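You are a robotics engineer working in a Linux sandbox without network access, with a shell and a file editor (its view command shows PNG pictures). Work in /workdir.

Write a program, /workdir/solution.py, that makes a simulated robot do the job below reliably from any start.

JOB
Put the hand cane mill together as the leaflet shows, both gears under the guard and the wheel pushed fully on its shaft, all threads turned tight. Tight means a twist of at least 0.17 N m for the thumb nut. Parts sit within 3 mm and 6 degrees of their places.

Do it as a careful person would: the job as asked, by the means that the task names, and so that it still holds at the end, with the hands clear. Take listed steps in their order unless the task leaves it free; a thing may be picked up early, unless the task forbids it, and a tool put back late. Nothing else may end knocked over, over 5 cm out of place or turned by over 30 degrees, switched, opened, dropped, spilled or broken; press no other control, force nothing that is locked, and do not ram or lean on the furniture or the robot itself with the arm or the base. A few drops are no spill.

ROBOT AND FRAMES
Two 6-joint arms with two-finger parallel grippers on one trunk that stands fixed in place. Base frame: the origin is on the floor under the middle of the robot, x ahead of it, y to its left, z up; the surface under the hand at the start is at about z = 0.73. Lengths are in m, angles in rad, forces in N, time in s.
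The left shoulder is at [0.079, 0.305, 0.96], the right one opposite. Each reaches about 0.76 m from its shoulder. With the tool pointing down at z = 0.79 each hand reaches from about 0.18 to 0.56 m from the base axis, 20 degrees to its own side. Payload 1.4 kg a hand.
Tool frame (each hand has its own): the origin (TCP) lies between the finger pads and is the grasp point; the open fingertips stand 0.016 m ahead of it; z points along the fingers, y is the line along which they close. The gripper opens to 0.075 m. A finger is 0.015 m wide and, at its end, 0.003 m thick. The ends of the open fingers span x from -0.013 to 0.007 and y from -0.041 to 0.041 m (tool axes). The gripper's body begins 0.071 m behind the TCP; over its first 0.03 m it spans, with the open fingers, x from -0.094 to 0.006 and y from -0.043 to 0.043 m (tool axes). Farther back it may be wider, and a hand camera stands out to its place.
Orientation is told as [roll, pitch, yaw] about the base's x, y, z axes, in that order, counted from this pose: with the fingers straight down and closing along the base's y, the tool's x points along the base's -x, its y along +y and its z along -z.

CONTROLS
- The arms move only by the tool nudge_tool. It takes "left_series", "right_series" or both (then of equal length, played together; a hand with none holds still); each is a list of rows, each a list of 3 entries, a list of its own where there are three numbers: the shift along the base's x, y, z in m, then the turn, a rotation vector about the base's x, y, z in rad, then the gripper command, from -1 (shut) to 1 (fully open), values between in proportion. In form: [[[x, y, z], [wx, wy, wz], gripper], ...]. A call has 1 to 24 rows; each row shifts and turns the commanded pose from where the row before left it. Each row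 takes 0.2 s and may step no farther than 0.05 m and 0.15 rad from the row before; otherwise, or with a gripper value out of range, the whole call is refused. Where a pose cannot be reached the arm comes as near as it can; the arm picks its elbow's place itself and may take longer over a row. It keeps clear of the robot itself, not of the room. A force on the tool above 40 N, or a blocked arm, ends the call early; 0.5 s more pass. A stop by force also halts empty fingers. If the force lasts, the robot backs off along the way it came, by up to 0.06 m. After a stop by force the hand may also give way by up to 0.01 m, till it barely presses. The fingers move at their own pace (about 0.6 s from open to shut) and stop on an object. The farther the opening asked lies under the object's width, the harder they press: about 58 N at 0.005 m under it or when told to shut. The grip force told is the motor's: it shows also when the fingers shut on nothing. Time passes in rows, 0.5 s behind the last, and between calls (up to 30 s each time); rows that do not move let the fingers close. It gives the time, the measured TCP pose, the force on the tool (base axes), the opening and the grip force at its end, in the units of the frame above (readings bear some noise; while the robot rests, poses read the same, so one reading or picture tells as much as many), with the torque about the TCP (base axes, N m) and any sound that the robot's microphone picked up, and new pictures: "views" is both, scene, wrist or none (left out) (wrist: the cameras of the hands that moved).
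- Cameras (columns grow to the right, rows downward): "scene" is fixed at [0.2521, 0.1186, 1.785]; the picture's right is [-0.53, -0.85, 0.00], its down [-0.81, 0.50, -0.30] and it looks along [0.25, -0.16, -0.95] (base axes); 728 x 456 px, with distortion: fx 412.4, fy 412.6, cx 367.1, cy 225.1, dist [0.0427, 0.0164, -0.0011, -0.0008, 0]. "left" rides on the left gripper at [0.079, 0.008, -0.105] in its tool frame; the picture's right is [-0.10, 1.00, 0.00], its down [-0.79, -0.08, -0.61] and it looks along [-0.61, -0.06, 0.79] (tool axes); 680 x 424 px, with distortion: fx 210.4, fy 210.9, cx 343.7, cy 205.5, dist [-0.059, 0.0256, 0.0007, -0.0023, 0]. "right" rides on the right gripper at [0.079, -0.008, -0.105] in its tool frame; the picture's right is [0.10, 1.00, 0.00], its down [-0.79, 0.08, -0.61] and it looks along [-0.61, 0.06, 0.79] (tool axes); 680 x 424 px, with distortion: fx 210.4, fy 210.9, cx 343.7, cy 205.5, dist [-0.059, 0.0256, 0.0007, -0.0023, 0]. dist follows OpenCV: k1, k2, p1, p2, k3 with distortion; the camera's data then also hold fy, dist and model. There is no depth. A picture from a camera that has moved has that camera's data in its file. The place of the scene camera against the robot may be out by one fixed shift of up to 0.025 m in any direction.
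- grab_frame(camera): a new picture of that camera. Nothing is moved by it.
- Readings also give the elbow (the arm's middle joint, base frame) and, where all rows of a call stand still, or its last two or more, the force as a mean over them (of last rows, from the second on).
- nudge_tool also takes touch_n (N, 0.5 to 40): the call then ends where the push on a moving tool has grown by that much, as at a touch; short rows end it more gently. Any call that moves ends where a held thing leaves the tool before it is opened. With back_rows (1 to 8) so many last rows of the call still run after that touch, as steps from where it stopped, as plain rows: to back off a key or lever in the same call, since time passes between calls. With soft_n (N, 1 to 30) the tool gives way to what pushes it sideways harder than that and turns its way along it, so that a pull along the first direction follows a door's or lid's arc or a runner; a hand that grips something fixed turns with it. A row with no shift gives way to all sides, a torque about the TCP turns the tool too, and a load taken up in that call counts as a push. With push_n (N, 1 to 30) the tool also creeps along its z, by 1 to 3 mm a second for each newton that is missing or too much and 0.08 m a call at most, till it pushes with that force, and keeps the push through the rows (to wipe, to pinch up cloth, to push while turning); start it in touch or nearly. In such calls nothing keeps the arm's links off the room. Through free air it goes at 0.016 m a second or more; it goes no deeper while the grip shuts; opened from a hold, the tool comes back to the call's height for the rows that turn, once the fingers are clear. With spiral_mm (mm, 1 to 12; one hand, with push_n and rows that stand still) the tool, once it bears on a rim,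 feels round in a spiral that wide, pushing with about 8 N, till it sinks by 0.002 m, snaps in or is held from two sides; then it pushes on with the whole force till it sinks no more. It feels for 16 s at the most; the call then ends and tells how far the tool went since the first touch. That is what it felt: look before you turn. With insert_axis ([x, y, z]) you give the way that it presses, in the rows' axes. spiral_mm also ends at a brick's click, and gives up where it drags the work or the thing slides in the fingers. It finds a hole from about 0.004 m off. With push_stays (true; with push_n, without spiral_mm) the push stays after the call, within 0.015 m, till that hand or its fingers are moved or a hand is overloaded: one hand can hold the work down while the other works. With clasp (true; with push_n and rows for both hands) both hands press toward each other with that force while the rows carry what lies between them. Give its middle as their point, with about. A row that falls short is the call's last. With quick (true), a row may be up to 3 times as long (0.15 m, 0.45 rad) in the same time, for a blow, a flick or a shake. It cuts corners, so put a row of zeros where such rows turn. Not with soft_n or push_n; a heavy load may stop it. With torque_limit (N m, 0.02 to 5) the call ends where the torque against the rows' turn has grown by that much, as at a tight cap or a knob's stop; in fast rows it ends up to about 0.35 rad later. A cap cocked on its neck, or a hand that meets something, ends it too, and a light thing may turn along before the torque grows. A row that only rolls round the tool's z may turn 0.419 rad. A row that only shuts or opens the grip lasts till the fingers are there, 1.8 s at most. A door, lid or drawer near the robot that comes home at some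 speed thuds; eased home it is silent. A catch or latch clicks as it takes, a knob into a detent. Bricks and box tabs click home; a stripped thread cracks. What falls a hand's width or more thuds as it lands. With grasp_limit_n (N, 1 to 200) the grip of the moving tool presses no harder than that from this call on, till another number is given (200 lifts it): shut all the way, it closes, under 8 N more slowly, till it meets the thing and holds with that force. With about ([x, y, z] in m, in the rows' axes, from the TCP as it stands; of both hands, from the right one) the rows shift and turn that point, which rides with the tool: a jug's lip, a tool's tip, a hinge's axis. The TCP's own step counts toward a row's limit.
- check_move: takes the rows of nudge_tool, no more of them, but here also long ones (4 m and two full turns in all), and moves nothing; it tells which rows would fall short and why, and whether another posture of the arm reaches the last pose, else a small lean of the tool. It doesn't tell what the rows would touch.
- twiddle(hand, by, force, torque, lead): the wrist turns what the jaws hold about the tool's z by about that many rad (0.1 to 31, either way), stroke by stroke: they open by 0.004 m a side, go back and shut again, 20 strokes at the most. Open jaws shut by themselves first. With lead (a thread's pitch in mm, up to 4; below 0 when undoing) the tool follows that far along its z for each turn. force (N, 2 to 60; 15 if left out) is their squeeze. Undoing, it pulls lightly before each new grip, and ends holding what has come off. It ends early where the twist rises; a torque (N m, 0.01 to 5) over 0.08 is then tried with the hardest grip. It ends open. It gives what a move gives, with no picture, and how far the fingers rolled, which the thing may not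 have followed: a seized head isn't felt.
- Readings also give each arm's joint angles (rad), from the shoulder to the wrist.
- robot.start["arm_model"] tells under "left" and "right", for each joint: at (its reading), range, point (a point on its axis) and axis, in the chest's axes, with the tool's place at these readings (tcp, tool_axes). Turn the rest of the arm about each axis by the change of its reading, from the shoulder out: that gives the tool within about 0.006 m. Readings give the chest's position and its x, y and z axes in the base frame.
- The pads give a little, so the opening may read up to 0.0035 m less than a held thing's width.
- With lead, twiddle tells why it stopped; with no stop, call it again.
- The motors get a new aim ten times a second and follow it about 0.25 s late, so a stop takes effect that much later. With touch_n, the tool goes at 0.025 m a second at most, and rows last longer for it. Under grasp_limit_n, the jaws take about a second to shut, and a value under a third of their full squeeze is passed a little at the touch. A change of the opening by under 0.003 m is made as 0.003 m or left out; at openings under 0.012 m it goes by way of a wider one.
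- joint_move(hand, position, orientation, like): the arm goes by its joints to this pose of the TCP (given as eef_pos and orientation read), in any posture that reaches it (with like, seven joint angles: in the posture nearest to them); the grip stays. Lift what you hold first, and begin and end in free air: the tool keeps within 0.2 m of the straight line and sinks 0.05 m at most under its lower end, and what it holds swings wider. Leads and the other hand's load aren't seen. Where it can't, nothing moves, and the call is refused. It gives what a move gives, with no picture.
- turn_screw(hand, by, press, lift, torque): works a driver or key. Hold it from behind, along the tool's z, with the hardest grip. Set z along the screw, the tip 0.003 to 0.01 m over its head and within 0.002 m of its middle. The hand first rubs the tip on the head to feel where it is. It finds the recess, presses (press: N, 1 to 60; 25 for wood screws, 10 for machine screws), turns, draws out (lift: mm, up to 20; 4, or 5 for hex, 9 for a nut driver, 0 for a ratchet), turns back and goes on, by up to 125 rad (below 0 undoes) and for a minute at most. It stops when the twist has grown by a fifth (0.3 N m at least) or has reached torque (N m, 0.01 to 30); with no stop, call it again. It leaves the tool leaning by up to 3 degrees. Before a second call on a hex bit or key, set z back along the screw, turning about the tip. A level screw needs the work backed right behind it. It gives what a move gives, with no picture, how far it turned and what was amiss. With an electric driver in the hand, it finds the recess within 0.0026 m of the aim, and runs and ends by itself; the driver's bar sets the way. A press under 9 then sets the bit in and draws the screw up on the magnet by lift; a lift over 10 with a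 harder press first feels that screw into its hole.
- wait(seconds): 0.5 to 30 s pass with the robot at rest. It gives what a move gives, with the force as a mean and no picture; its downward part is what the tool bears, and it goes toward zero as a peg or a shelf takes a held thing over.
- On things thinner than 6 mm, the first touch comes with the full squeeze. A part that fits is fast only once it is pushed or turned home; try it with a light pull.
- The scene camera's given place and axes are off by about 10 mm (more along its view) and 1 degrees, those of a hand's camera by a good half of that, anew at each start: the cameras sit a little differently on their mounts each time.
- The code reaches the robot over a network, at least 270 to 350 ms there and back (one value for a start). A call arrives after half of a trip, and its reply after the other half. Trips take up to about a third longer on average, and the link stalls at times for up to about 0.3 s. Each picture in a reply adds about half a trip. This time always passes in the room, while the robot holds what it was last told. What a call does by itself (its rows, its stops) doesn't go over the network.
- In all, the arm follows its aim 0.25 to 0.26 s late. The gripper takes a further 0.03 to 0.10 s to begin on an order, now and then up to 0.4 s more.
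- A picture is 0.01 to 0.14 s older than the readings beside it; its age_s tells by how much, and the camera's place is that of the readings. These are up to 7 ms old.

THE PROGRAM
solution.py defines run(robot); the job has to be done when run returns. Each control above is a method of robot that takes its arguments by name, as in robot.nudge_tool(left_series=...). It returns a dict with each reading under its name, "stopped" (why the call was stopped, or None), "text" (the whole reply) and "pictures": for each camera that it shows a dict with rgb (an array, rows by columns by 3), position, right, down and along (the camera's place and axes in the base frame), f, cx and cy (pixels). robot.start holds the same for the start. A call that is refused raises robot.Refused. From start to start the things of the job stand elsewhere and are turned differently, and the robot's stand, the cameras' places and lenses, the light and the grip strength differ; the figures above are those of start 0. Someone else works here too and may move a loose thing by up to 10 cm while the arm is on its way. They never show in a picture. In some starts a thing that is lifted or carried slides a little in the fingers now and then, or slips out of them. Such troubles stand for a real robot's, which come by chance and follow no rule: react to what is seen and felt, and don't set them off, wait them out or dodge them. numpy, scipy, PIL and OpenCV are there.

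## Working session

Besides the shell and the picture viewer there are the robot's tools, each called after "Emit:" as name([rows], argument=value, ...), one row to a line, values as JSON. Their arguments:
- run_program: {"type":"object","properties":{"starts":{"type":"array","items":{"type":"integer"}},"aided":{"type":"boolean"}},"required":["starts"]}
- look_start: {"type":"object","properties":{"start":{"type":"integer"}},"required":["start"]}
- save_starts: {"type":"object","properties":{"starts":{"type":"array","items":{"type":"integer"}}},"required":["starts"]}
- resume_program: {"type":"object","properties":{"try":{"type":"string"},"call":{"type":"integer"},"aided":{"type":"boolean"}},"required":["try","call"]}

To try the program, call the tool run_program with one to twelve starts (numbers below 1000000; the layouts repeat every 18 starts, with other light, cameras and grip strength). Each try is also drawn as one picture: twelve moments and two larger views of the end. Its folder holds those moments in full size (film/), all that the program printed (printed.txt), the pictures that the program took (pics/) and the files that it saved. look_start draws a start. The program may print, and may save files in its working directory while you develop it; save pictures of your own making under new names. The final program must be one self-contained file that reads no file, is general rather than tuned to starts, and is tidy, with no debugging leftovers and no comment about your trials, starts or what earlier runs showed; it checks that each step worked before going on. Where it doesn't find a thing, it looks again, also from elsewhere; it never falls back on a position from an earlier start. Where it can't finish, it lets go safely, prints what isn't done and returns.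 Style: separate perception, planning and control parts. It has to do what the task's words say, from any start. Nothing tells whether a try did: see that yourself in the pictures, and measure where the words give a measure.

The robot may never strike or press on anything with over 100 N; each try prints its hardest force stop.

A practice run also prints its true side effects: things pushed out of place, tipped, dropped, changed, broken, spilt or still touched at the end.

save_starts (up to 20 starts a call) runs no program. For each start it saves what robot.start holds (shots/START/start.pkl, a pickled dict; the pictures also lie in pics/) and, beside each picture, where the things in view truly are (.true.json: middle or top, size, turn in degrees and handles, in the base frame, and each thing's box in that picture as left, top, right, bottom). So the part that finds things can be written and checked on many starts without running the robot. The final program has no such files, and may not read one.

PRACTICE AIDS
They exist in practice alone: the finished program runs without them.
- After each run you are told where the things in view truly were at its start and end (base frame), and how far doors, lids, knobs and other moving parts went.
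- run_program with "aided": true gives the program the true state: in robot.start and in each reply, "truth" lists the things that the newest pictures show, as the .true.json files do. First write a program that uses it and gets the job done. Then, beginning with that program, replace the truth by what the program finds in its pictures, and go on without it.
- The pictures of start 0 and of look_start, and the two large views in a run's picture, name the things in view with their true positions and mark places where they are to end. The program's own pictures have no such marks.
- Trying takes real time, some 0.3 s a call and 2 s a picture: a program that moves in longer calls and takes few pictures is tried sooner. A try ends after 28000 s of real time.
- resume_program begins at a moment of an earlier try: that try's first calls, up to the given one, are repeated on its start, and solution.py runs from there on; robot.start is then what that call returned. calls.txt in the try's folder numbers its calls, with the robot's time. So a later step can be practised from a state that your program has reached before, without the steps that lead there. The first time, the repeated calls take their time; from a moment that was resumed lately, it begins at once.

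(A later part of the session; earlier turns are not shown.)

```bash
cd /workdir && cat src/f_world.py
```

```text
# ======================================================================================
# Perception: searching the pictures for things
# ======================================================================================
COLOURS = (BLUE, BRASS, RED, YELLOW)


def some_of(rows, count):
    return rows[np.linspace(0, len(rows) - 1, min(count, len(rows))).astype(int)]


def paint_marks(members, count):
    """About count points (x, y, z, paint) inside the coloured solids of a group, as many for each member."""
    marks = [np.c_[apply(T, shape.marks[:, :3]), shape.marks[:, 3]][np.isin(shape.marks[:, 3], COLOURS)]
             for shape, T in members]
    return np.vstack([some_of(m, count // max(sum(len(m) > 0 for m in marks), 1)) for m in marks])


class Clues:
    """The paints and edges in a view that the known things do not account for."""

    def __init__(self, view, skip, middle):
        self.picture, self.to_camera = picture, to_camera = view.picture, inv(view.camera)
        self.scale = picture.focal[0] / norm(apply(to_camera, middle))
        free = np.ones((picture.height, picture.width), np.float32)
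        for shape, T in in_camera(view, skip):
            for corners in shape.corners[1 if shape.paints[0] == WHITE and len(shape.corners) > 1 else 0:]:
                points = apply(T, corners)
                if points[:, 2].min() > 0.005:
                    cv2.fillConvexPoly(free, cv2.convexHull(picture.project(points).round().astype(np.int32)), 0)
        self.free = free = cv2.erode(free, np.ones((3, 3)))
        blur = max(2 * MM * self.scale, 0.5)
        grain = cv2.GaussianBlur(picture.grain * free[..., None], (0, 0), blur) * np.hypot(1, blur)
        self.grain = grain / np.maximum(norm(grain), 1)[..., None]
        self.paints = {paint: cv2.GaussianBlur(picture.paints[paint] * free, (0, 0), blur) for paint in COLOURS}

    def _at(self, image, points):
        pixels = self.picture.project(points)
        return np.concatenate([self.picture.sample(image, pixels[i:i + 30000]) for i in range(0, len(pixels), 30000)])

    def interest(self, kind, points):
        """How much of the kind's paint, or else how many edges, there are around each point."""
        image = self.paints[kind.paint] if kind.paint in COLOURS else norm(self.grain) ** 2
        image = cv2.GaussianBlur(image, (0, 0), 0.35 * kind.shape.radius * self.scale)
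        return self._at(image, apply(self.to_camera, points)[:, None])[:, 0]

    def paint_score(self, marks, poses):
        poses = (self.to_camera @ poses).astype(np.float32)
        return sum(self._at(self.paints[paint], apply(poses, marks[marks[:, 3] == paint, :3].astype(np.float32))).sum(1)
                   for paint in set(marks[:, 3])) / max(len(marks), 1)

    def edge_score(self, shape, poses, count):
        poses, edges = (self.to_camera @ poses).astype(np.float32), shape.edges
        index = np.r_[some_of(np.flatnonzero(~edges.smooth), count),
                      some_of(np.flatnonzero(edges.smooth), int(count * edges.smooth.sum() / (~edges.smooth).sum()))]
        points, along, normals = (v[index].astype(np.float32) for v in edges[:3])
        eye = inv(poses)[:, :3, 3].astype(np.float32)
        front = [eye @ n.T > (n * points).sum(1) for n in (normals[:, 0], normals[:, 1])]
        weight = np.where(front[0] != front[1], 1, 0.5 * (front[0] & ~edges.smooth[index]))
        ends = [apply(poses, points + k * along) for k in (0, 1e-3)]
        u, v = np.moveaxis(ends[1][..., :2] / ends[1][..., 2:] - ends[0][..., :2] / ends[0][..., 2:], -1, 0)
        grain = self._at(self.grain, ends[0])
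        agree = (grain[..., 0] * (v * v - u * u) - grain[..., 1] * 2 * u * v) / (u * u + v * v + 1e-12)
        return (weight * agree).sum(1) / weight.sum(1)


def resting_turns(kind, beds, step):
    """The poses, about its middle, in which a thing can rest, leaving out those that look alike."""
    found = []
    for bed in beds:
        alike = (abs((bed @ kind.twins)[:, 2, :3] - bed[2, :3]).max(1) < 0.01).sum()
        found += [flat_pose(0, 0, 0, yaw) @ bed for yaw in np.arange(0, 2 * np.pi / alike - 1e-3, step)]
    return np.array(found)


def apart(kind, A, B):
    """The largest distance between like points of a thing in the poses A (an array) and B."""
    corners = kind.shape.middle + np.vstack([np.diag(kind.shape.high - kind.shape.low), np.zeros(3)]) / 2
    return norm(apply(A[:, None] @ kind.twins, corners) - apply(B, corners)).max(-1).min(-1)


def find(kind, views, places, skip, beds, contents=(), most_places=1200, tries=10):
    """The fits, best first, of a thing with its contents that rests at one of the places (points on a support)."""
    clues = [Clues(view, skip, places.mean(0)) for view in views]
    if len(places) > most_places:
        lifted = places + Z * min(kind.shape.high - kind.shape.low) / 2
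        places = places[np.argsort(-sum(clue.interest(kind, lifted) for clue in clues))[:most_places]]
    members = [(kind.shape, SAME)] + [(k.shape, T) for k, T in contents]
    poses = resting_turns(kind, beds, min(15 * DEG, 0.011 / kind.shape.radius))
    poses = shifted(poses[None], places[:, None]).reshape(-1, 4, 4)
    for mark_count, edge_count, keep in ((14, 0 if len(paint_marks(members, 14)) else 16, 30000), (28, 30, 2500),
                                         (60, 150, 400)):
        sample = paint_marks(members, mark_count)
        score = np.concatenate([sum(clue.paint_score(sample, batch)
                                    + (clue.edge_score(kind.shape, batch, edge_count) if edge_count else 0)
                                    for clue in clues) for batch in np.array_split(poses, len(poses) // 4000 + 1)])
        poses = poses[np.argsort(-score)[:keep]]
    fits = []
    while len(poses) and len(fits) < tries:
        T = poses[0]
        poses = poses[apart(kind, poses, T) > max(0.3 * kind.shape.radius, 0.008)]
        turn = min(6, 0.3 / kind.shape.radius)
        doubt = scatter((3, 3, 7), (turn / 2, turn / 2, turn), T[:3, :3])
        fits.append(fit(views, members, T, doubt, skip))
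    return sorted((f for f in fits if f.count), key=lambda f: -merit(f))


def merit(found):
    return (found.score - 0.25) * found.count ** 0.5


# ======================================================================================
# Perception: what is known of the room
# ======================================================================================
SIDES = ('left', 'right')
CREDIBLE = 0.44


def credible(found):
    return found.score > CREDIBLE and found.count >= 25


def read_pose(reply, side):
    roll, pitch, yaw = reply[side + '_orientation']
    return pose(reply[side + '_eef_pos'], turns(Z, yaw) @ turns(Y, pitch) @ turns(X, roll) @ TOOL_DOWN)


def given_pose(data):
    return pose(data['position'], orthonormal(np.c_[data['right'], data['down'], data['along']]))


def ground(xs, ys, spacing):
    return np.array(list(itertools.product(np.arange(*xs, spacing), np.arange(*ys, spacing), [TABLE])))


class World:
    """The arms, the cameras and the things of the job, kept up to date from readings and pictures."""

    def __init__(self, start):
        self.estimate = estimate = Estimate()
        chest = pose(start['chest position'], orthonormal(np.transpose(start['chest axes'])))
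        self.tools = {side: Tool(estimate, Chain(start['arm_model'][side], chest)) for side in SIDES}
        self.follow(start)
        given = {name: given_pose(data) for name, data in start['pictures'].items()}
        self.cameras = {side: Node(estimate, self.tools[side], inv(read_pose(start, side)) @ given[side],
                                   scatter((3.5, 3.5, 5.5), 0.35)) for side in SIDES}
        self.cameras['scene'] = Node(estimate, None, given['scene'], scatter((14, 14, 20), 0.9))
        self.frame = Body(estimate, FRAME)
        self.trays = [Body(estimate, kind) for kind in KIT]
        self.kit = {tray: [(Body(estimate, kind), T) for kind, T in KIT[tray.kind]] for tray in self.trays}
        self.parts = [body for tray in self.trays for body, _ in self.kit[tray]]
        self.bodies = [self.frame] + self.trays + self.parts
        self.finger_looks = dict.fromkeys(SIDES, 0)

    def follow(self, reply):
        for side, tool in self.tools.items():
            coarse = tool.chain.posture(reply[side + '_joint angles'])
            fine = tool.chain.solve(read_pose(reply, side))
            tool.follow(fine if abs(fine - coarse).max() < 0.03 else coarse, reply[side + '_grip_width'])

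    def known(self):
        return [body for body in self.bodies if not body.lost]

    def view(self, name, picture):
        solids = [(body, body.kind.shape, body.pose) for body in self.known()]
        solids += [(tool, shape, T) for tool in self.tools.values() for shape, T in tool.solids()
                   if shape is not CAMERA_STALK or tool is not self.cameras[name].parent]
        return View(picture, self.cameras[name].pose, solids)

    def _correct(self, camera, node, found, floor):
        pull = found.pull + found.information @ step_between(node.pose, found.pose)
        self.estimate.correct(camera, node, found.information, pull, floor)

    def take_in(self, name, body, found, slack=0.0):
        """Corrects the estimate by a fit. Blur makes things look smaller or larger, so its depth counts for less."""
        camera, shape = self.cameras[name], body.kind.shape
        ray = apply(inv(body.pose), camera.pose[:3, 3]) - shape.middle
        depth = np.r_[unit(ray), 0, 0, 0] * ray.dot(ray) / shape.radius * (0.0010 if name == 'scene' else 0.0014)
        floor = scatter(0.12 + 0.8 * norm(ray) + 2 * slack, 0.08 + 0.5 * slack) + np.outer(depth, depth)
        self._correct(camera, body, found, floor)

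    def find_layout(self, name, picture):
        """Looks for whichever of the frame and the trays are not known yet."""
        reaches = [((0.25, 0.75), (-0.5, 0.5), 0.005), ((0.38, 0.72), (0, 0.7), 0.008), ((0.38, 0.72), (-0.7, 0), 0.008)]
        for body, region in zip([self.frame] + self.trays, reaches):
            if body.lost:
                view, kind, contents = self.view(name, picture), body.kind, KIT.get(body.kind, ())
                fits = find(kind, [view], ground(*region), (), kind.every_bed, contents, 5000 if contents else 900, 4)
                if fits and fits[0].score > CREDIBLE:
                    T = fits[0].pose
                    body.reset(None, flat_pose(*T[:2, 3], TABLE, heading(T)), scatter((40, 40, 0.3), (0.05, 0.05, 5)))
                    self.take_in(name, body, fits[0], 1.0)
                    body.lost = False
                    for part, local in self.kit.get(body, ()):
                        part.reset(body, local, scatter((1.2, 1.2, 0.3), (0.4, 0.4, 1.5), local[:3, :3]))
                        part.lost = part.kind is CHUTE

    def _fit_fingers(self, name, picture):
        """Finds how the camera sits on its hand from the outline of the fingers."""
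        tool, camera = self.tools[name], self.cameras[name]
        found = fit([self.view(name, picture)], hand_solids(SAME, tool.opening, FINGER_BLADES)[:2], tool.pose,
                    self.estimate.doubt(camera, tool) + scatter(0.5, 0.1), [tool], rim_only=True)
        if found.score > 0.55:
            self._correct(camera, tool, found, scatter(1.2, 0.4))
            self.finger_looks[name] += 1

    def _blur(self, name, picture, body):
        """How many pixels the body may lie from where it is expected."""
        T = inv(self.cameras[name].pose) @ body.pose
        middle = carried(pose(body.kind.shape.middle))[:3]
        doubt = middle @ self.estimate.doubt(self.cameras[name], body) @ middle.T
        return np.sqrt(np.trace(doubt) / 2) * picture.focal[0] / norm(apply(T, body.kind.shape.middle))

    def _orient(self, name, picture, bodies):
        """Finds roughly where the camera is from the paints and then the edges of the bodies, as one rigid group."""
        anchor, view = bodies[0], self.view(name, picture)
        members = [(body.kind.shape, inv(anchor.pose) @ body.pose) for body in bodies]
        doubt = self.estimate.doubt(self.cameras[name], anchor)
        draws = 1.3 * RANDOM.standard_normal((12000, 6))
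        steps = draws @ square_root(doubt).T
        poses = anchor.pose @ pose(steps[:, :3], Rotation.from_rotvec(steps[:, 3:]).as_matrix())
        score = Clues(view, self.bodies, anchor.pose[:3, 3]).paint_score(paint_marks(members, 120), poses)
        for k in np.argsort(0.002 * (draws ** 2).sum(1) - score)[[0, 3, 10]]:
            found = fit([view], members, poses[k], 0.15 * doubt + scatter(2, 0.3), bodies)
            if found.score > CREDIBLE:
                return self.take_in(name, anchor, found, 0.7)

    def measure(self, name, picture, body, shifts=()):
        """Fits one body, and takes the fit in if the picture bears it out.

        shifts lists covariances of ways in which it may have moved; one is taken only if it fits clearly better.
        """
        doubt, view = self.estimate.doubt(self.cameras[name], body) * 1.5 + scatter(0.3, 0.15), self.view(name, picture)
        found, moved = fit([view], [(body.kind.shape, SAME)], body.pose, doubt, [body]), None
        for shift in shifts:
            other = fit([view], [(body.kind.shape, SAME)], body.pose, doubt + shift, [body])
            if (credible(other) and other.count > 0.6 * found.count
                    and other.score > found.score + 0.025 + 5 / other.count):
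                found, moved = other, shift
        if credible(found):
            if moved is not None:
                body.loosen(moved)
            self.take_in(name, body, found)
        return found

    def look(self, name, picture, shifts=None):
        """Brings the estimate in line with a picture, and gives the fits of the bodies that it shows.

        shifts maps bodies that may have moved to the ways in which they may have.
        """
        camera, shifts = self.cameras[name], shifts or {}
        if name in SIDES and self.finger_looks[name] < 5 and not any(b.parent is camera.parent for b in self.bodies):
            self._fit_fingers(name, picture)

        def size(body):
            points = apply(inv(camera.pose) @ body.pose, body.kind.shape.marks[:, :3])
            return picture.shows(points).mean() * body.kind.shape.radius / norm(points).mean()

        shown = sorted((body for body in self.known() if size(body) > 0.02), key=size, reverse=True)
        at_rest = [body for body in shown if not body.held]
        if len(at_rest) > 2 and min(self._blur(name, picture, body) for body in at_rest) > 4:
            self._orient(name, picture, at_rest[:12])
        return {body: self.measure(name, picture, body, shifts.get(body, ()))
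                for body in sorted(shown, key=lambda body: body in shifts) if self._blur(name, picture, body) < 9}

    def places(self, middle, radius, spacing=0.005):
        """Points near the middle on which a thing can rest: on the table, in the trays and on the frame's base."""
        points = ground(middle[0] + np.array([-radius, radius]), middle[1] + np.array([-radius, radius]), spacing)
        points = points[(norm(points[:, :2] - middle[:2]) < radius) & (points[:, 0] > NEAR_EDGE)]
        for body, height in [(tray, TRAY_FLOOR) for tray in self.trays] + [(self.frame, FRAME_BASE)]:
            over = (abs(apply(inv(body.pose), points)[:, :2]) < body.kind.shape.high[:2]).all(1)
            points[over & (not body.lost), 2] = TABLE + height
        return points

    def search(self, body, shots, middle, radius):
        """Looks for a lost body near the middle in shots of (camera's name, picture, camera's pose), the newest last."""
        views = [self.view(name, picture)._replace(camera=T) for name, picture, T in shots]
        kind, places = body.kind, self.places(middle, radius)
        fits = find(kind, views, places, [body], kind.every_bed) if len(places) else []
        fits.append(fit(views, [(kind.shape, SAME)], body.pose, scatter(3, 4), [body]))
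        found = max(fits, key=merit)
        if credible(found) and found.score > CREDIBLE + (0 if kind.paint in COLOURS else 0.06):
            body.reset(None, found.pose, np.linalg.inv(found.information + np.linalg.inv(scatter(3, 4))) + scatter(2, 1.5))
            body.lost, body.seat = False, None
        return found

    def constrain(self, a, b, T, covariance):
        """Takes in that node b is at T in node a, give or take the covariance."""
        information = np.linalg.inv(covariance)
        pull = information @ step_between(self.estimate.relation(a, b)[0], T)
        self.estimate.correct(a, b, information, pull, np.zeros((6, 6)))

    def grasp(self, body, tool, grasp):
        """Closing fingers draw a thing to their middle and square it to their faces."""
        body.move_to(tool)
        body.loosen(scatter((0.3, 2.0, 0.3), (2.5, 0.6, 2.5), body.local[:3, :3]))
        self.constrain(body, tool, grasp, scatter((50, 0.5, 50), (0.8, 50, 0.8)))
        tool.load = min(body.kind.mass, 1.0)

    def release(self, body, parent=None):
        body.parent.load = 0.0
        body.move_to(parent)
```

```bash
cd /workdir && cat src/g_planner.py
```

```text
# ======================================================================================
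# Planning: free space
# ======================================================================================
ATTITUDES = np.array([turns(Z, azimuth * DEG) @ turns(Y, -tilt * DEG) @ TOOL_DOWN @ turns(Z, roll * DEG)
                      for tilt in range(0, 70, 11) for azimuth in range(0, 360, 20 if tilt else 360)
                      for roll in range(0, 360, 30 if tilt else 10)])


def hand_points(openings, fine):
    """Points on the hand, in the tool's frame, for each opening."""
    half = np.asarray(openings, float)[..., None, None] / 2 * Y
    rigid = np.vstack([PALM.skin(8 if fine else 18), CAMERA_STALK.skin(12 if fine else 22)])
    fingers = [shape.skin(5 if fine else 11) + side * half for shape, side in zip(FINGER_HULLS, (1, -1))]
    return np.concatenate(fingers + [np.broadcast_to(rigid, half.shape[:-2] + rigid.shape)], axis=-2)


class Space:
    """The solids that the robot keeps clear of, over the table and short of what stands behind the trays."""

    def __init__(self, solids, back=np.inf, floor=TABLE):
        self.solids, self.back, self.floor = list(solids), back, floor
        corners = [apply(T, shape.vertices) for shape, T in self.solids]
        self.boxes = [np.float32([v.min(0) - FAR_ENOUGH, v.max(0) + FAR_ENOUGH]) for v in corners]

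    def plus(self, solids):
        return Space(self.solids + list(solids), self.back, self.floor)

    def gap(self, points):
        """The least clearance of each set of points; points has the shape (sets, points, 3)."""
        gap = np.full(len(points), FAR_ENOUGH)
        if not len(points):
            return gap
        axes = np.ascontiguousarray(np.moveaxis(points, -1, 0), np.float32)
        low, high = axes.min(2).T, axes.max(2).T
        gap = np.minimum(gap, np.minimum(low[:, 2] - self.floor, self.back - high[:, 0]))
        for (shape, T), (a, b) in zip(self.solids, self.boxes):
            sets = np.flatnonzero((low < b).all(1) & (high > a).all(1) & (gap > -2 * MM))
            x, y, z = axes[:, sets]
            i, j = np.nonzero((x > a[0]) & (x < b[0]) & (y > a[1]) & (y < b[1]) & (z > a[2]) & (z < b[2]))
            if len(i):
                np.minimum.at(gap, sets[i], shape.distance(apply(inv(T), points[sets[i], j])))
        return gap

    def hand_gap(self, tools, openings, fine=True):
        openings = np.broadcast_to(openings, len(tools))
        return np.concatenate([np.zeros(0)] + [
            self.gap(apply(tools[i:i + 200], hand_points(openings[i:i + 200], fine))) for i in range(0, len(tools), 200)])

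    def arm_gap(self, chain, q):
        links = chain.links(q)
        return self.gap(np.concatenate([apply(links[k], ARM_LINKS[k].skin(28)) for k in (1, 2)], axis=1))


def free_space(world, tool=None, skip=()):
    """The space among the things that no hand holds; for a given tool, also around the other arm."""
    solids = [(body.kind.shape, body.pose) for body in world.known() if body not in skip and not body.held]
    solids += [solid for other in world.tools.values() if tool not in (None, other) for solid in other.solids()]
    back = max((apply(tray.pose, tray.kind.shape.vertices)[:, 0].max() for tray in world.trays if not tray.lost), default=0.7)
    return Space(solids + [(ROBOT_BEAM, SAME)], back + 0.035)


def beside_parked(space, arms):
    """For each arm, the space that is left to it while the other is parked."""
    return [space.plus(solid for other in arms if other is not arm for solid in other.tool.solids(other.tool.home))
            for arm in arms]


class Ground:
    """The bare table top between the trays' outer edges, as a map of distances from what stands on it."""
    CELL = 2 * MM
    CORNER = np.array([0.1, -0.9])

    def __init__(self, space, trays):
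        edges = np.vstack([apply(tray.pose, tray.kind.shape.vertices) for tray in trays])[:, 1]
        (x0, y0), (x1, y1) = self._cells(np.array([[NEAR_EDGE, edges.min() + 0.02], [space.back, edges.max() - 0.02]]))
        bare = np.zeros((900, 450), np.uint8)
        bare[y0:y1, x0:x1] = 1
        for shape, T in space.solids:
            corners = apply(T, shape.vertices)
            if corners[:, 2].min() < TABLE + 0.04:
                cv2.fillConvexPoly(bare, cv2.convexHull(self._cells(corners)), 0)
        self.distances = self.CELL * (cv2.distanceTransform(bare, cv2.DIST_L2, 5)
                                      - cv2.distanceTransform(1 - bare, cv2.DIST_L2, 5))

    def _cells(self, points):
        return np.clip(np.round((points[..., :2] - self.CORNER) / self.CELL), 0, [449, 899]).astype(np.int32)

    def room(self, points):
        cells = self._cells(points)
        return self.distances[cells[..., 1], cells[..., 0]]

    def spots(self, radius, count=10):
        """Well spread places with room for a thing of that radius and for the fingers."""
        grid = ground((NEAR_EDGE, 0.62), (-0.5, 0.51), 0.01)
        grid = grid[self.room(grid) > radius + 0.016]
        spots, apart = [], np.full(len(grid), 0.11)
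        while len(spots) < count and apart.max(initial=0) > 0.04:
            spots.append(grid[np.argmax(apart - 0.15 * norm((grid - (0.34, 0, TABLE)) * (2, 0.6, 0)))])
            apart = np.minimum(apart, norm(grid - spots[-1]))
        return spots


def line(T, shift, spacing=0.016):
    """Poses along a straight way that starts shift away from T and ends at T."""
    return shifted(T, np.linspace(1, 0, int(np.ceil(norm(shift) / spacing)) + 1)[:, None] * shift)


def posture_line(q0, q1, spacing=0.035):
    return q0 + np.linspace(0, 1, int(abs(q1 - q0).max() / spacing) + 2)[:, None] * (q1 - q0)


def find_path(chain, space, start, goal, opening, load, margin=16 * MM):
    """Postures from start to goal that keep the arm and its load (points in the tool's frame) clear, or None."""
    points = np.vstack([hand_points(opening, False), load])

    def gaps(q):
        return np.minimum(space.gap(apply(chain.tool(q), points)), space.arm_gap(chain, q))

    ends = np.array([start, goal])
    allowance = gaps(ends) - 2.5 * MM
    marks = apply(chain.tool(ends), [(0, 0, 0), (0, 0, -0.12)])

    def free(a, b):
        q = posture_line(a, b)
        away = norm(apply(chain.tool(q), [(0, 0, 0), (0, 0, -0.12)])[:, None] - marks).min(2)
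        need = np.minimum((allowance + 0.25 * np.maximum(away - 6 * MM, 0)).min(1), margin)
        return all((gaps(q[k::3]) >= need[k::3]).all() for k in (1, 2, 0))

    if free(start, goal):
        return [start, goal]
    raise_arm = np.array([0, -1.0, 0.35, 0.65, 0, 0])
    trees = [[[start]], [[goal]]]
    for attempt in range(400):
        side = attempt % 2
        level = min(attempt / 40, 1.0)
        branch = trees[side][0 if attempt < 30 else RANDOM.integers(len(trees[side]))]
        via = (branch[-1] + (ends[1 - side] - branch[-1]) * RANDOM.choice([0, 0.15, 0.3, 0.5])
               + raise_arm * RANDOM.uniform(0.06, 0.25 + 0.5 * level)
               + RANDOM.standard_normal(6) * RANDOM.uniform(0, 0.4) * level ** 2)
        via = np.clip(via, chain.low + 5 * DEG, chain.high - 5 * DEG)
        if not free(branch[-1], via):
            continue
        trees[side].append(branch + [via])
        for other in sorted(trees[1 - side], key=lambda b: len(b) + norm(b[-1] - via))[:4]:
            if free(via, other[-1]):
                path = branch + [via] + other[::-1]
                return path[::-1] if side else path
    return None


def way_out(chain, space, T, openings, back=Z):
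    """The opening, and the straight shift between T and the free air, with which the empty hand is clearest."""
    options = []
    steps = np.arange(0, 0.15, 0.008)
    for direction in (back, -T[:3, 2], unit(back - T[:3, 2]), Z):
        tools = shifted(T, steps[:, None] * direction)
        within = np.cumprod(chain.room(chain.solve(tools)).min(1) > 3 * DEG).sum()
        for opening in openings if within > 3 else ():
            gaps = space.hand_gap(tools[:within], opening)
            end = 3 + np.argmax(np.minimum(gaps[3:], 13 * MM) - 0.02 * abs(steps[3:within] - 0.04))
            least = np.minimum(gaps[:end + 1], 6 * MM)
            options.append((least.min() + 0.3 * least.mean() + 0.2 * min(gaps[end], 13 * MM) - 0.004 * steps[end]
                            - 1e-5 * len(options), opening, steps[end] * direction))
    return max(options, key=lambda option: option[0])[1:] if options else (openings[-1], np.zeros(3))


def viewpoints(arms, space, point, standoff, used=()):
    """Yields arms with free tool poses, best first, whose cameras have a clear and new view of the point."""
    R, far = np.tile(ATTITUDES, (4, 1, 1)), np.repeat([1, 1.4, 1.9, 2.6], len(ATTITUDES))
    tools = pose(point - R[:, :, 2] * (standoff * far)[:, None], R)
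    eyes = apply(tools, [EYE])[:, 0]
    rays = unit(point - eyes)
    worth = 1.5 * np.log(far) + ramp(-rays[:, 2], 0.8, 0.4) + sum(2 * ramp(rays @ ray, 0.75, 1) for ray in used)
    postures = [arm.chain.solve(tools) for arm in arms]
    costs = np.array([worth + arm.chain.strain(q) + 0.15 * np.nan_to_num(norm(q - arm.tool.q))
                      for arm, q in zip(arms, postures)])
    for a, k in zip(*np.unravel_index(np.argsort(costs, axis=None)[:600], costs.shape)):
        if (np.isfinite(costs[a, k]) and space.hand_gap(tools[k:k + 1], FULL_OPENING, False)[0] > 20 * MM
                and space.arm_gap(arms[a].chain, postures[a][k:k + 1])[0] > 20 * MM):
            solids = [(shape, shifted(T, -eyes[k])) for shape, T in space.solids]
            if first_hits(solids, rays[k:k + 1])[0][0] > norm(point - eyes[k]) - 0.03:
                yield arms[a], tools[k]


# ======================================================================================
# Planning: grasps and regrasps
# ======================================================================================
SITE_X, SITE_YAW = 0.34, -60 * DEG


class Grasps:
    """All the ways in which the hand can hold one kind of thing: tool poses in its frame, with widths and costs.

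    They are sorted into families: grasps that are the same but for a symmetry of the thing.
    """
    known = {}

    @classmethod
    def of(cls, kind):
        if kind not in cls.known:
            cls.known[kind] = cls(kind)
        return cls.known[kind]

    def __init__(self, kind):
        around = turns(Y, np.arange(0, 360, 6) * DEG)
        around = np.concatenate([around, HALF_TURNS['z'] @ around])
        R = np.concatenate([aligning(Y, grip.axis) @ around for grip in kind.grips])
        centres, _, widths, costs = (np.repeat(np.array(v), len(around), axis=0) for v in zip(*kind.grips))
        poses = pose(centres - R @ PAD, R)
        keep = np.flatnonzero(Space([(kind.shape, SAME)], floor=-np.inf).hand_gap(poses, ajar(widths), False) > 0.8 * MM)
        family = self._families(kind, poses[keep])
        keep = keep[np.argsort(family)]
        self.family = np.unique(np.sort(family), return_inverse=True)[1]
        self.starts = np.flatnonzero(np.diff(self.family, prepend=-1))
        self.poses, self.widths = poses[keep], widths[keep]
        pad = np.array(list(itertools.product(np.linspace(-7, 6, 6), [0], np.linspace(-10, 12, 9)))) * MM
        depth = np.maximum(self.widths / 2 - 1.2 * MM, 0)[:, None, None] * Y
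        touch = np.min([kind.shape.contains(apply(self.poses, pad + side * depth).reshape(-1, 3))
                        .reshape(len(keep), -1).mean(1) for side in (1, -1)], axis=0)
        lever = norm(np.cross(centres[keep] - kind.shape.middle, R[keep, :, 1]))
        self.costs = costs[keep] + ramp(touch, 0.6, 0.0) ** 2 + min(kind.mass, 0.5) * lever / 0.012

    @staticmethod
    def _families(kind, poses):
        def features(T):
            return (T[:, :3] * [1, 1, 1, 30]).reshape(len(T), -1)

        tree, family = cKDTree(features(poses)), np.arange(len(poses))
        for twin in kind.twins:
            distance, index = tree.query(features(twin @ poses), distance_upper_bound=0.02)
            family = np.where(np.isfinite(distance), np.minimum(family, index), family)
        return family

    def by_family(self, costs):
        return np.minimum.reduceat(costs, self.starts, axis=-1)


def ajar(width):
    """The least opening with which the fingers pass a thing of that width."""
    return np.clip(width + 7 * MM, 12.5 * MM, FULL_OPENING)


def clearance_cost(gap):
    return np.where(gap > 0.8 * MM, 3 * ramp(gap, 7 * MM, 0) ** 2 + 0.3 * ramp(gap, 15 * MM, 0), np.inf)


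def posture_costs(chain, way, grasps):
    """Strain of the arm on a way of a thing with each grasp; inf where it cannot follow."""
    cost = np.full(len(grasps), np.inf)
    downward = -grasps[:, :3, 2] @ way[-1, 2, :3]
    left = np.flatnonzero(downward > -0.15)
    q = chain.solve(way[-1] @ grasps[left])
    strain = chain.strain(q)
    left, q, strain = (v[np.isfinite(strain)] for v in (left, q, strain))
    far = chain.solve(way[0] @ grasps[left])
    cost[left] = np.where(abs(far - q).max(-1) < 1.2, np.maximum(strain, chain.strain(far)), np.inf)
    return cost + 0.3 * ramp(downward, 0.9, 0.0)


def way_gaps(chain, space, kind, way, grasps, widths):
    """The hand's clearance along a way of a thing, if it can also get out from where the way ends."""
    openings, ends = ajar(widths), way[-1] @ grasps
    gap = space.hand_gap(ends, openings, fine=False)
    for k, T in enumerate(way[::-1]):
        left = np.flatnonzero(gap > 0)
        tools = T @ grasps[left]
        gap[left] = np.minimum(gap[left], space.hand_gap(tools, openings[left]))
        if k in (0, len(way) - 1):
            gap[left] = np.minimum(gap[left], space.arm_gap(chain, chain.solve(tools)) - 6 * MM)
    space, shut_in = space.plus([(kind.shape, way[-1])]), gap > 0
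    for directions in (np.tile(way_back(way), (len(ends), 1)), -ends[:, :3, 2]):
        left = np.flatnonzero(shut_in)
        for distance in (0.032, 0.02, 0.01):
            left = left[space.hand_gap(shifted(ends[left], distance * directions[left]), openings[left], False) > 0.5 * MM]
        shut_in[left] = False
    return np.where(shut_in, -1, gap)


def way_back(way):
    return unit(way[-2, :3, 3] - way[-1, :3, 3])


# A goal is a way of a thing to where it is let go. rest is where it belongs in the frame, if the goal is a seat.
Goal = namedtuple('Goal', 'way cost rest release lean', defaults=[0.0, None, None, np.pi])
Leg = namedtuple('Leg', 'arm grasp width goal')


def seat_goals(seat, frame, rests):
    goals = []
    for rest, (k, release) in itertools.product(rests, enumerate(seat.release)):
        corners = np.array(seat.lead + [release], float) * MM
        way = [line(shifted(rest, b), a - b)[:-1] for a, b in zip(corners, corners[1:])]
        way = np.concatenate(way + [shifted(rest, corners[-1:])])
        goals.append(Goal(frame @ way, 0.5 * k, rest, corners[-1], seat.lean * DEG))
    return goals


def table_goals(kind, spots):
    """Ways to set a thing down; those on which it would stand tall and tippy cost more."""
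    goals = []
    for bed in kind.beds:
        corners = apply(bed, kind.shape.vertices)
        feet = corners[corners[:, 2] < 0.3 * MM, :2]
        tippy = ramp(corners[:, 2].max() / (np.ptp(feet, axis=0).min() + MM), 2, 6)
        goals += [Goal(line(shifted(T, spot), 0.035 * Z), 0.7 * tippy)
                  for spot in spots for T in resting_turns(kind, [bed], 30 * DEG)]
    return goals


class Stops:
    """Goals of one thing, with the cost of each grasp there for each arm. Collisions are checked on demand."""

    def __init__(self, arms, space, kind, goals, added=0.0):
        self.arms, self.kind, self.goals, self.grasps = arms, kind, goals, Grasps.of(kind)
        self.spaces = beside_parked(space, arms)
        poses, levels = self.grasps.poses, {}
        self.costs = np.full((len(arms), len(goals), len(poses)), np.inf, np.float32)
        for j, goal in enumerate(goals):
            T = goal.way[-1]
            key = tuple(T[2].round(5))
            if key not in levels:
                levels[key] = Space([]).hand_gap(T @ poses, self.grasps.widths, False) > 0.8 * MM
            usable = levels[key] & (-poses[:, :3, 2] @ (way_back(goal.way) @ T[:3, :3]) >= np.cos(goal.lean))
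            for a, arm in enumerate(arms):
                self.costs[a, j, usable] = posture_costs(arm.chain, goal.way, poses[usable]) + goal.cost
        self.costs += self.grasps.costs / 2 + added
        self.checked = np.zeros(self.costs.shape, bool)
        self.best = self.grasps.by_family(self.costs)

    def member(self, a, j, family):
        members = np.flatnonzero(self.grasps.family == family)
        return members[self.costs[a, j, members].argmin()]

    def confirm(self, a, j, family, elsewhere):
        """Whether the family's best grasp is known to be free. If not, checks a batch of the most promising."""
        if self.checked[a, j, self.member(a, j, family)]:
            return True
        total = np.where(self.checked[a, j], np.inf, self.costs[a, j] + elsewhere[self.grasps.family])
        batch = np.argsort(total)[:min(16 + self.checked[a, j].sum(), np.isfinite(total).sum())]
        self.costs[a, j, batch] += clearance_cost(way_gaps(self.arms[a].chain, self.spaces[a], self.kind, self.goals[j].way,
                                                           self.grasps.poses[batch], self.grasps.widths[batch]))
        self.checked[a, j, batch] = True
        self.best[a, j] = self.grasps.by_family(self.costs[a, j])
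        return False


class Router:
    """Finds how to bring a thing from where it lies to a goal, by way of regrasps on the table if need be."""
    LEG_COST = 3.0

    def __init__(self, arms, space, kind, start, goals, spots, shunned=0.0):
        self.arms, self.space, self.kind, self.spots = arms, space, kind, spots
        self.first = Stops(arms, space, kind, [Goal(line(start, 0.04 * Z))], shunned)
        self.last = Stops(arms, space, kind, goals)

    def first_leg(self):
        """The first leg of the cheapest route, or None."""
        cost, hops = self._search(self._direct)
        if cost > 2 * self.LEG_COST and np.isfinite(self.first.best).any() and self.kind.beds and self.spots:
            self.between = Stops(self.arms, self.space, self.kind, table_goals(self.kind, self.spots))
            cost, hops = min((cost, hops), self._search(self._by_stopovers), key=lambda route: route[0])
        self.cost, self.hops = cost, hops
        if not hops:
            return None
        a, family, _, (stops, j) = hops[0]
        grasps, goal = stops.grasps, stops.goals[j]
        taken, left = self.first.member(a, 0, family), stops.member(a, j, family)
        twin = grasps.poses[left] @ inv(grasps.poses[taken])
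        goal = goal._replace(way=goal.way @ twin, rest=None if goal.rest is None else goal.rest @ twin)
        return Leg(self.arms[a], grasps.poses[taken], grasps.widths[taken], goal)

    def _direct(self):
        total = self.first.best + self.last.best
        a, j, family = np.unravel_index(total.argmin(), total.shape)
        return total[a, j, family], [(a, family, (self.first, 0), (self.last, j))]

    def _by_stopovers(self):
        table, finish = self.between.best, self.last.best.min(1)
        holding, trail, best = self.first.best[:, 0], [], (np.inf, [])
        for depth in (1, 2, 3):
            arrive = (holding[:, None] + table).transpose(1, 0, 2).reshape(table.shape[1], -1)
            regrasp = (arrive.min(1) + self.LEG_COST)[None, :, None] + table
            holding = regrasp.min(1)
            trail.append((arrive.argmin(1), regrasp.argmin(1)))
            total = holding + finish
            if total.min() < best[0]:
                a, family = np.unravel_index(total.argmin(), total.shape)
                target, hops = (self.last, self.last.best[a, :, family].argmin()), []
                for came_with, taken_from in trail[::-1]:
                    origin = (self.between, taken_from[a, family])
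                    hops.append((a, family, origin, target))
                    target, (a, family) = origin, np.unravel_index(came_with[origin[1]], total.shape)
                best = total.min(), [(a, family, (self.first, 0), target)] + hops[::-1]
            if best[0] < (depth + 2) * self.LEG_COST:
                break
        return best

    @staticmethod
    def _search(cheapest):
        """Checks the cheapest route for collisions, batch by batch, until it has passed all checks."""
        for _ in range(500):
            cost, hops = cheapest()
            if not np.isfinite(cost):
                break
            visits = [(a, family, here, there) for a, family, *ends in hops for here, there in (ends, ends[::-1])]
            visits.sort(key=lambda visit: len(visit[2][0].goals))
            if all(stops.confirm(a, j, family, other.best[a, k]) for a, family, (stops, j), (other, k) in visits):
                return cost, hops
        return np.inf, []


def work_site(floor):
    """A place for the frame near the robot's middle, turned so that the hands reach all its seats."""
    sites = np.array([flat_pose(SITE_X, y, TABLE, SITE_YAW) for y in sorted(np.arange(-0.2, 0.2, 0.01), key=abs)])
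    return sites[np.minimum(floor.room(apply(sites, FRAME.shape.skin(10))).min(1), 0.015).argmax()]


def frame_path(floor, start, goal):
    """Poses by which the frame can go over the bare table from start to goal, as short and as clear as can be."""
    outline = thinned(FRAME.shape.skin(8) * (1, 1, 0), 0.008)
    outline = outline[(abs(outline[:, :2]) > FRAME.shape.high[:2] - 4 * MM).any(1)]
    first = np.r_[start[:2, 3], heading(start)]
    last = np.r_[goal[:2, 3], first[2] + wrap(heading(goal) - first[2])]
    shares = np.linspace(0, 1, 14)[1:, None]
    vias, spread = np.array([first + (last - first) * k / 4 for k in (1, 2, 3)]), np.array([0.07, 0.06, 0.6])
    for _ in range(12):
        tries = vias + RANDOM.standard_normal((200, 3, 3)) * spread * np.linspace(0, 1, 200)[:, None, None]
        corners = np.concatenate([np.tile(first, (200, 1, 1)), tries, np.tile(last, (200, 1, 1))], axis=1)
        ways = (corners[:, :-1, None] + np.diff(corners, axis=1)[:, :, None] * shares).reshape(200, -1, 3)
        poses = pose(np.dstack([ways[..., :2], np.full(ways.shape[:2], TABLE)]), turns(Z, ways[..., 2]))
        lengths = norm(np.diff(ways, axis=1, prepend=corners[:, :1]) * (1, 1, 0.1))
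        crowding = np.maximum(0.022 - floor.room(apply(poses, outline)).min(-1), 0) / 0.02
        turning = abs(np.diff(ways[..., 2], prepend=first[2])) * ramp(abs(ways[..., 0] - 0.39), 0.03, 0.2)
        best = np.argmin((lengths * (1 + 12 * crowding ** 2 + 3 * lengths) + 0.15 * turning).sum(1))
        vias, spread = tries[best], 0.75 * spread
    return np.concatenate([start[None], poses[best]])


def carrying_legs(arms, space, path):
    """For each arm a grasp on a post, such that together they carry the frame as far along the path as they can."""
    grasps, options = Grasps.of(FRAME), []
    usable = np.flatnonzero((grasps.poses[:, 2, 2] < -0.3)
                            & (Space([(FRAME.shape, SAME)], floor=-1).hand_gap(grasps.poses, grasps.widths + 0.014) > 4 * MM))
    poses, widths = grasps.poses[usable], grasps.widths[usable] + 0.02
    strains = []
    for arm in arms:
        q = arm.chain.solve(path[:, None] @ poses)
        strain = np.maximum(arm.chain.strain(q), arm.chain.strain(arm.chain.solve(shifted(path[:, None] @ poses, 0.035 * Z))))
        strain[1:][~(abs(np.diff(q, axis=0)).max(-1) < 0.5)] = np.inf
        strains.append(np.maximum.accumulate(strain))
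    counts = np.minimum((strains[0] < 1.3).sum(0)[:, None], (strains[1] < 1.3).sum(0))
    done = np.r_[0, np.cumsum([norm(step_between(A, B) * (1, 1, 0, 0, 0, 0.15)) for A, B in zip(path, path[1:])])]
    left, right = np.indices(counts.shape)
    middles = (poses[left, :2, 3] + poses[right, :2, 3]) / 2
    costs = (30 * (done[-1] - done[counts - 1]) + 2 * (counts < len(path)) + 20 * norm(middles)
             + strains[0][counts - 1, left] + strains[1][counts - 1, right] + 2 * (poses[left, 2, 2] + poses[right, 2, 2]))
    costs[(counts < 4) | (abs(middles[..., 0]) > 0.02)] = np.inf
    apart = {}
    for i, j in zip(*np.unravel_index(np.argsort(costs, axis=None)[:np.isfinite(costs).sum()], costs.shape)):
        if i not in apart:
            hand = Space(hand_solids(poses[i], widths[i], FINGER_HULLS) + [(CAMERA_STALK, poses[i])], floor=-1)
            apart[i] = np.isfinite(costs[i])
            apart[i][apart[i]] = hand.hand_gap(poses[apart[i]], widths[apart[i]], False) > 0.02
        way = path[:counts[i, j]]
        if apart[i][j] and _clear_together(arms, space, way, poses[[i, j]], widths[[i, j]]):
            return [Leg(arm, poses[g], grasps.widths[usable[g]], Goal(way)) for arm, g in zip(arms, (i, j))]
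    return None


def _clear_together(arms, space, way, grasps, openings):
    for T in way[np.linspace(len(way) - 1, 0, 5).astype(int)]:
        postures = [arm.chain.solve(T @ grasp) for arm, grasp in zip(arms, grasps)]
        for this, other in ((0, 1), (1, 0)):
            links = list(zip(ARM_LINKS, arms[other].chain.links(postures[other])))
            room = space.plus(links[1:])
            if min(room.hand_gap((T @ grasps[this])[None], openings[this], False)[0],
                   room.arm_gap(arms[this].chain, postures[this][None])[0]) < 0.015:
                return False
    return True


def pushing_pose(arms, space, shape, target, point, direction, distance):
    """The arm, and the pose of its shut hand, that ends a push at a point of a thing that has then come to target."""
    tools = pose(point - ATTITUDES @ FINGERTIP, ATTITUDES)
    costs = np.array([np.maximum(*(arm.chain.strain(arm.chain.solve(shifted(tools, -d * direction))) for d in (0, distance)))
                      + 0.1 * np.nan_to_num(norm(arm.chain.solve(tools) - arm.tool.q)) for arm in arms])
    costs += 2 * (1 - ATTITUDES[:, :, 2] @ unit(direction - Z)) + 3 * (ATTITUDES[:, :, 2] @ direction < -0.01)
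    thing, backs = Space([(shape, target)], floor=-np.inf), np.arange(0, 14, 0.5) * MM
    for a, k in zip(*np.unravel_index(np.argsort(costs, axis=None)[:min(400, np.isfinite(costs).sum())], costs.shape)):
        if space.hand_gap(tools[k:k + 1], 0.0, False)[0] > 0:
            clear = thing.hand_gap(shifted(tools[k], -backs[:, None] * direction), 0.0) > 0
            T = shifted(tools[k], -backs[clear.argmax()] * direction)
            if clear.any() and space.hand_gap(line(T, -distance * direction, 0.008), 0.0).min() > 2 * MM:
                return arms[a], T
    return None, None


def reachable_goal(arm, space, kind, goals, grasp, width):
    """The best of the goals for a thing that is already in the hand, or None."""
    costs = np.array([goal.cost + posture_costs(arm.chain, goal.way, grasp[None])[0] for goal in goals])
    for j in np.argsort(costs)[:np.isfinite(costs).sum()]:
        goal = goals[j]
        if (-(goal.way[-1] @ grasp)[:3, 2] @ way_back(goal.way) > np.cos(min(goal.lean + 3 * DEG, np.pi))
                and way_gaps(arm.chain, space, kind, goal.way, grasp[None], np.array([width]))[0] > 0):
            return goal
    return None


def twisting_pose(arms, point):
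    """The arm and the pose, pointing straight down with its pads at the point, that leave the wrist most room to roll."""
    tools = pose(point + PAD, turns(Z, np.arange(0, 360, 5) * DEG) @ TOOL_DOWN)
    postures = [arm.chain.solve(tools) for arm in arms]
    costs = np.array([arm.chain.strain(q) + np.nan_to_num(abs(q[:, 5]) + 0.2 * norm(q - arm.tool.q))
                      for arm, q in zip(arms, postures)])
    a, k = np.unravel_index(costs.argmin(), costs.shape)
    return arms[a], tools[k]
```

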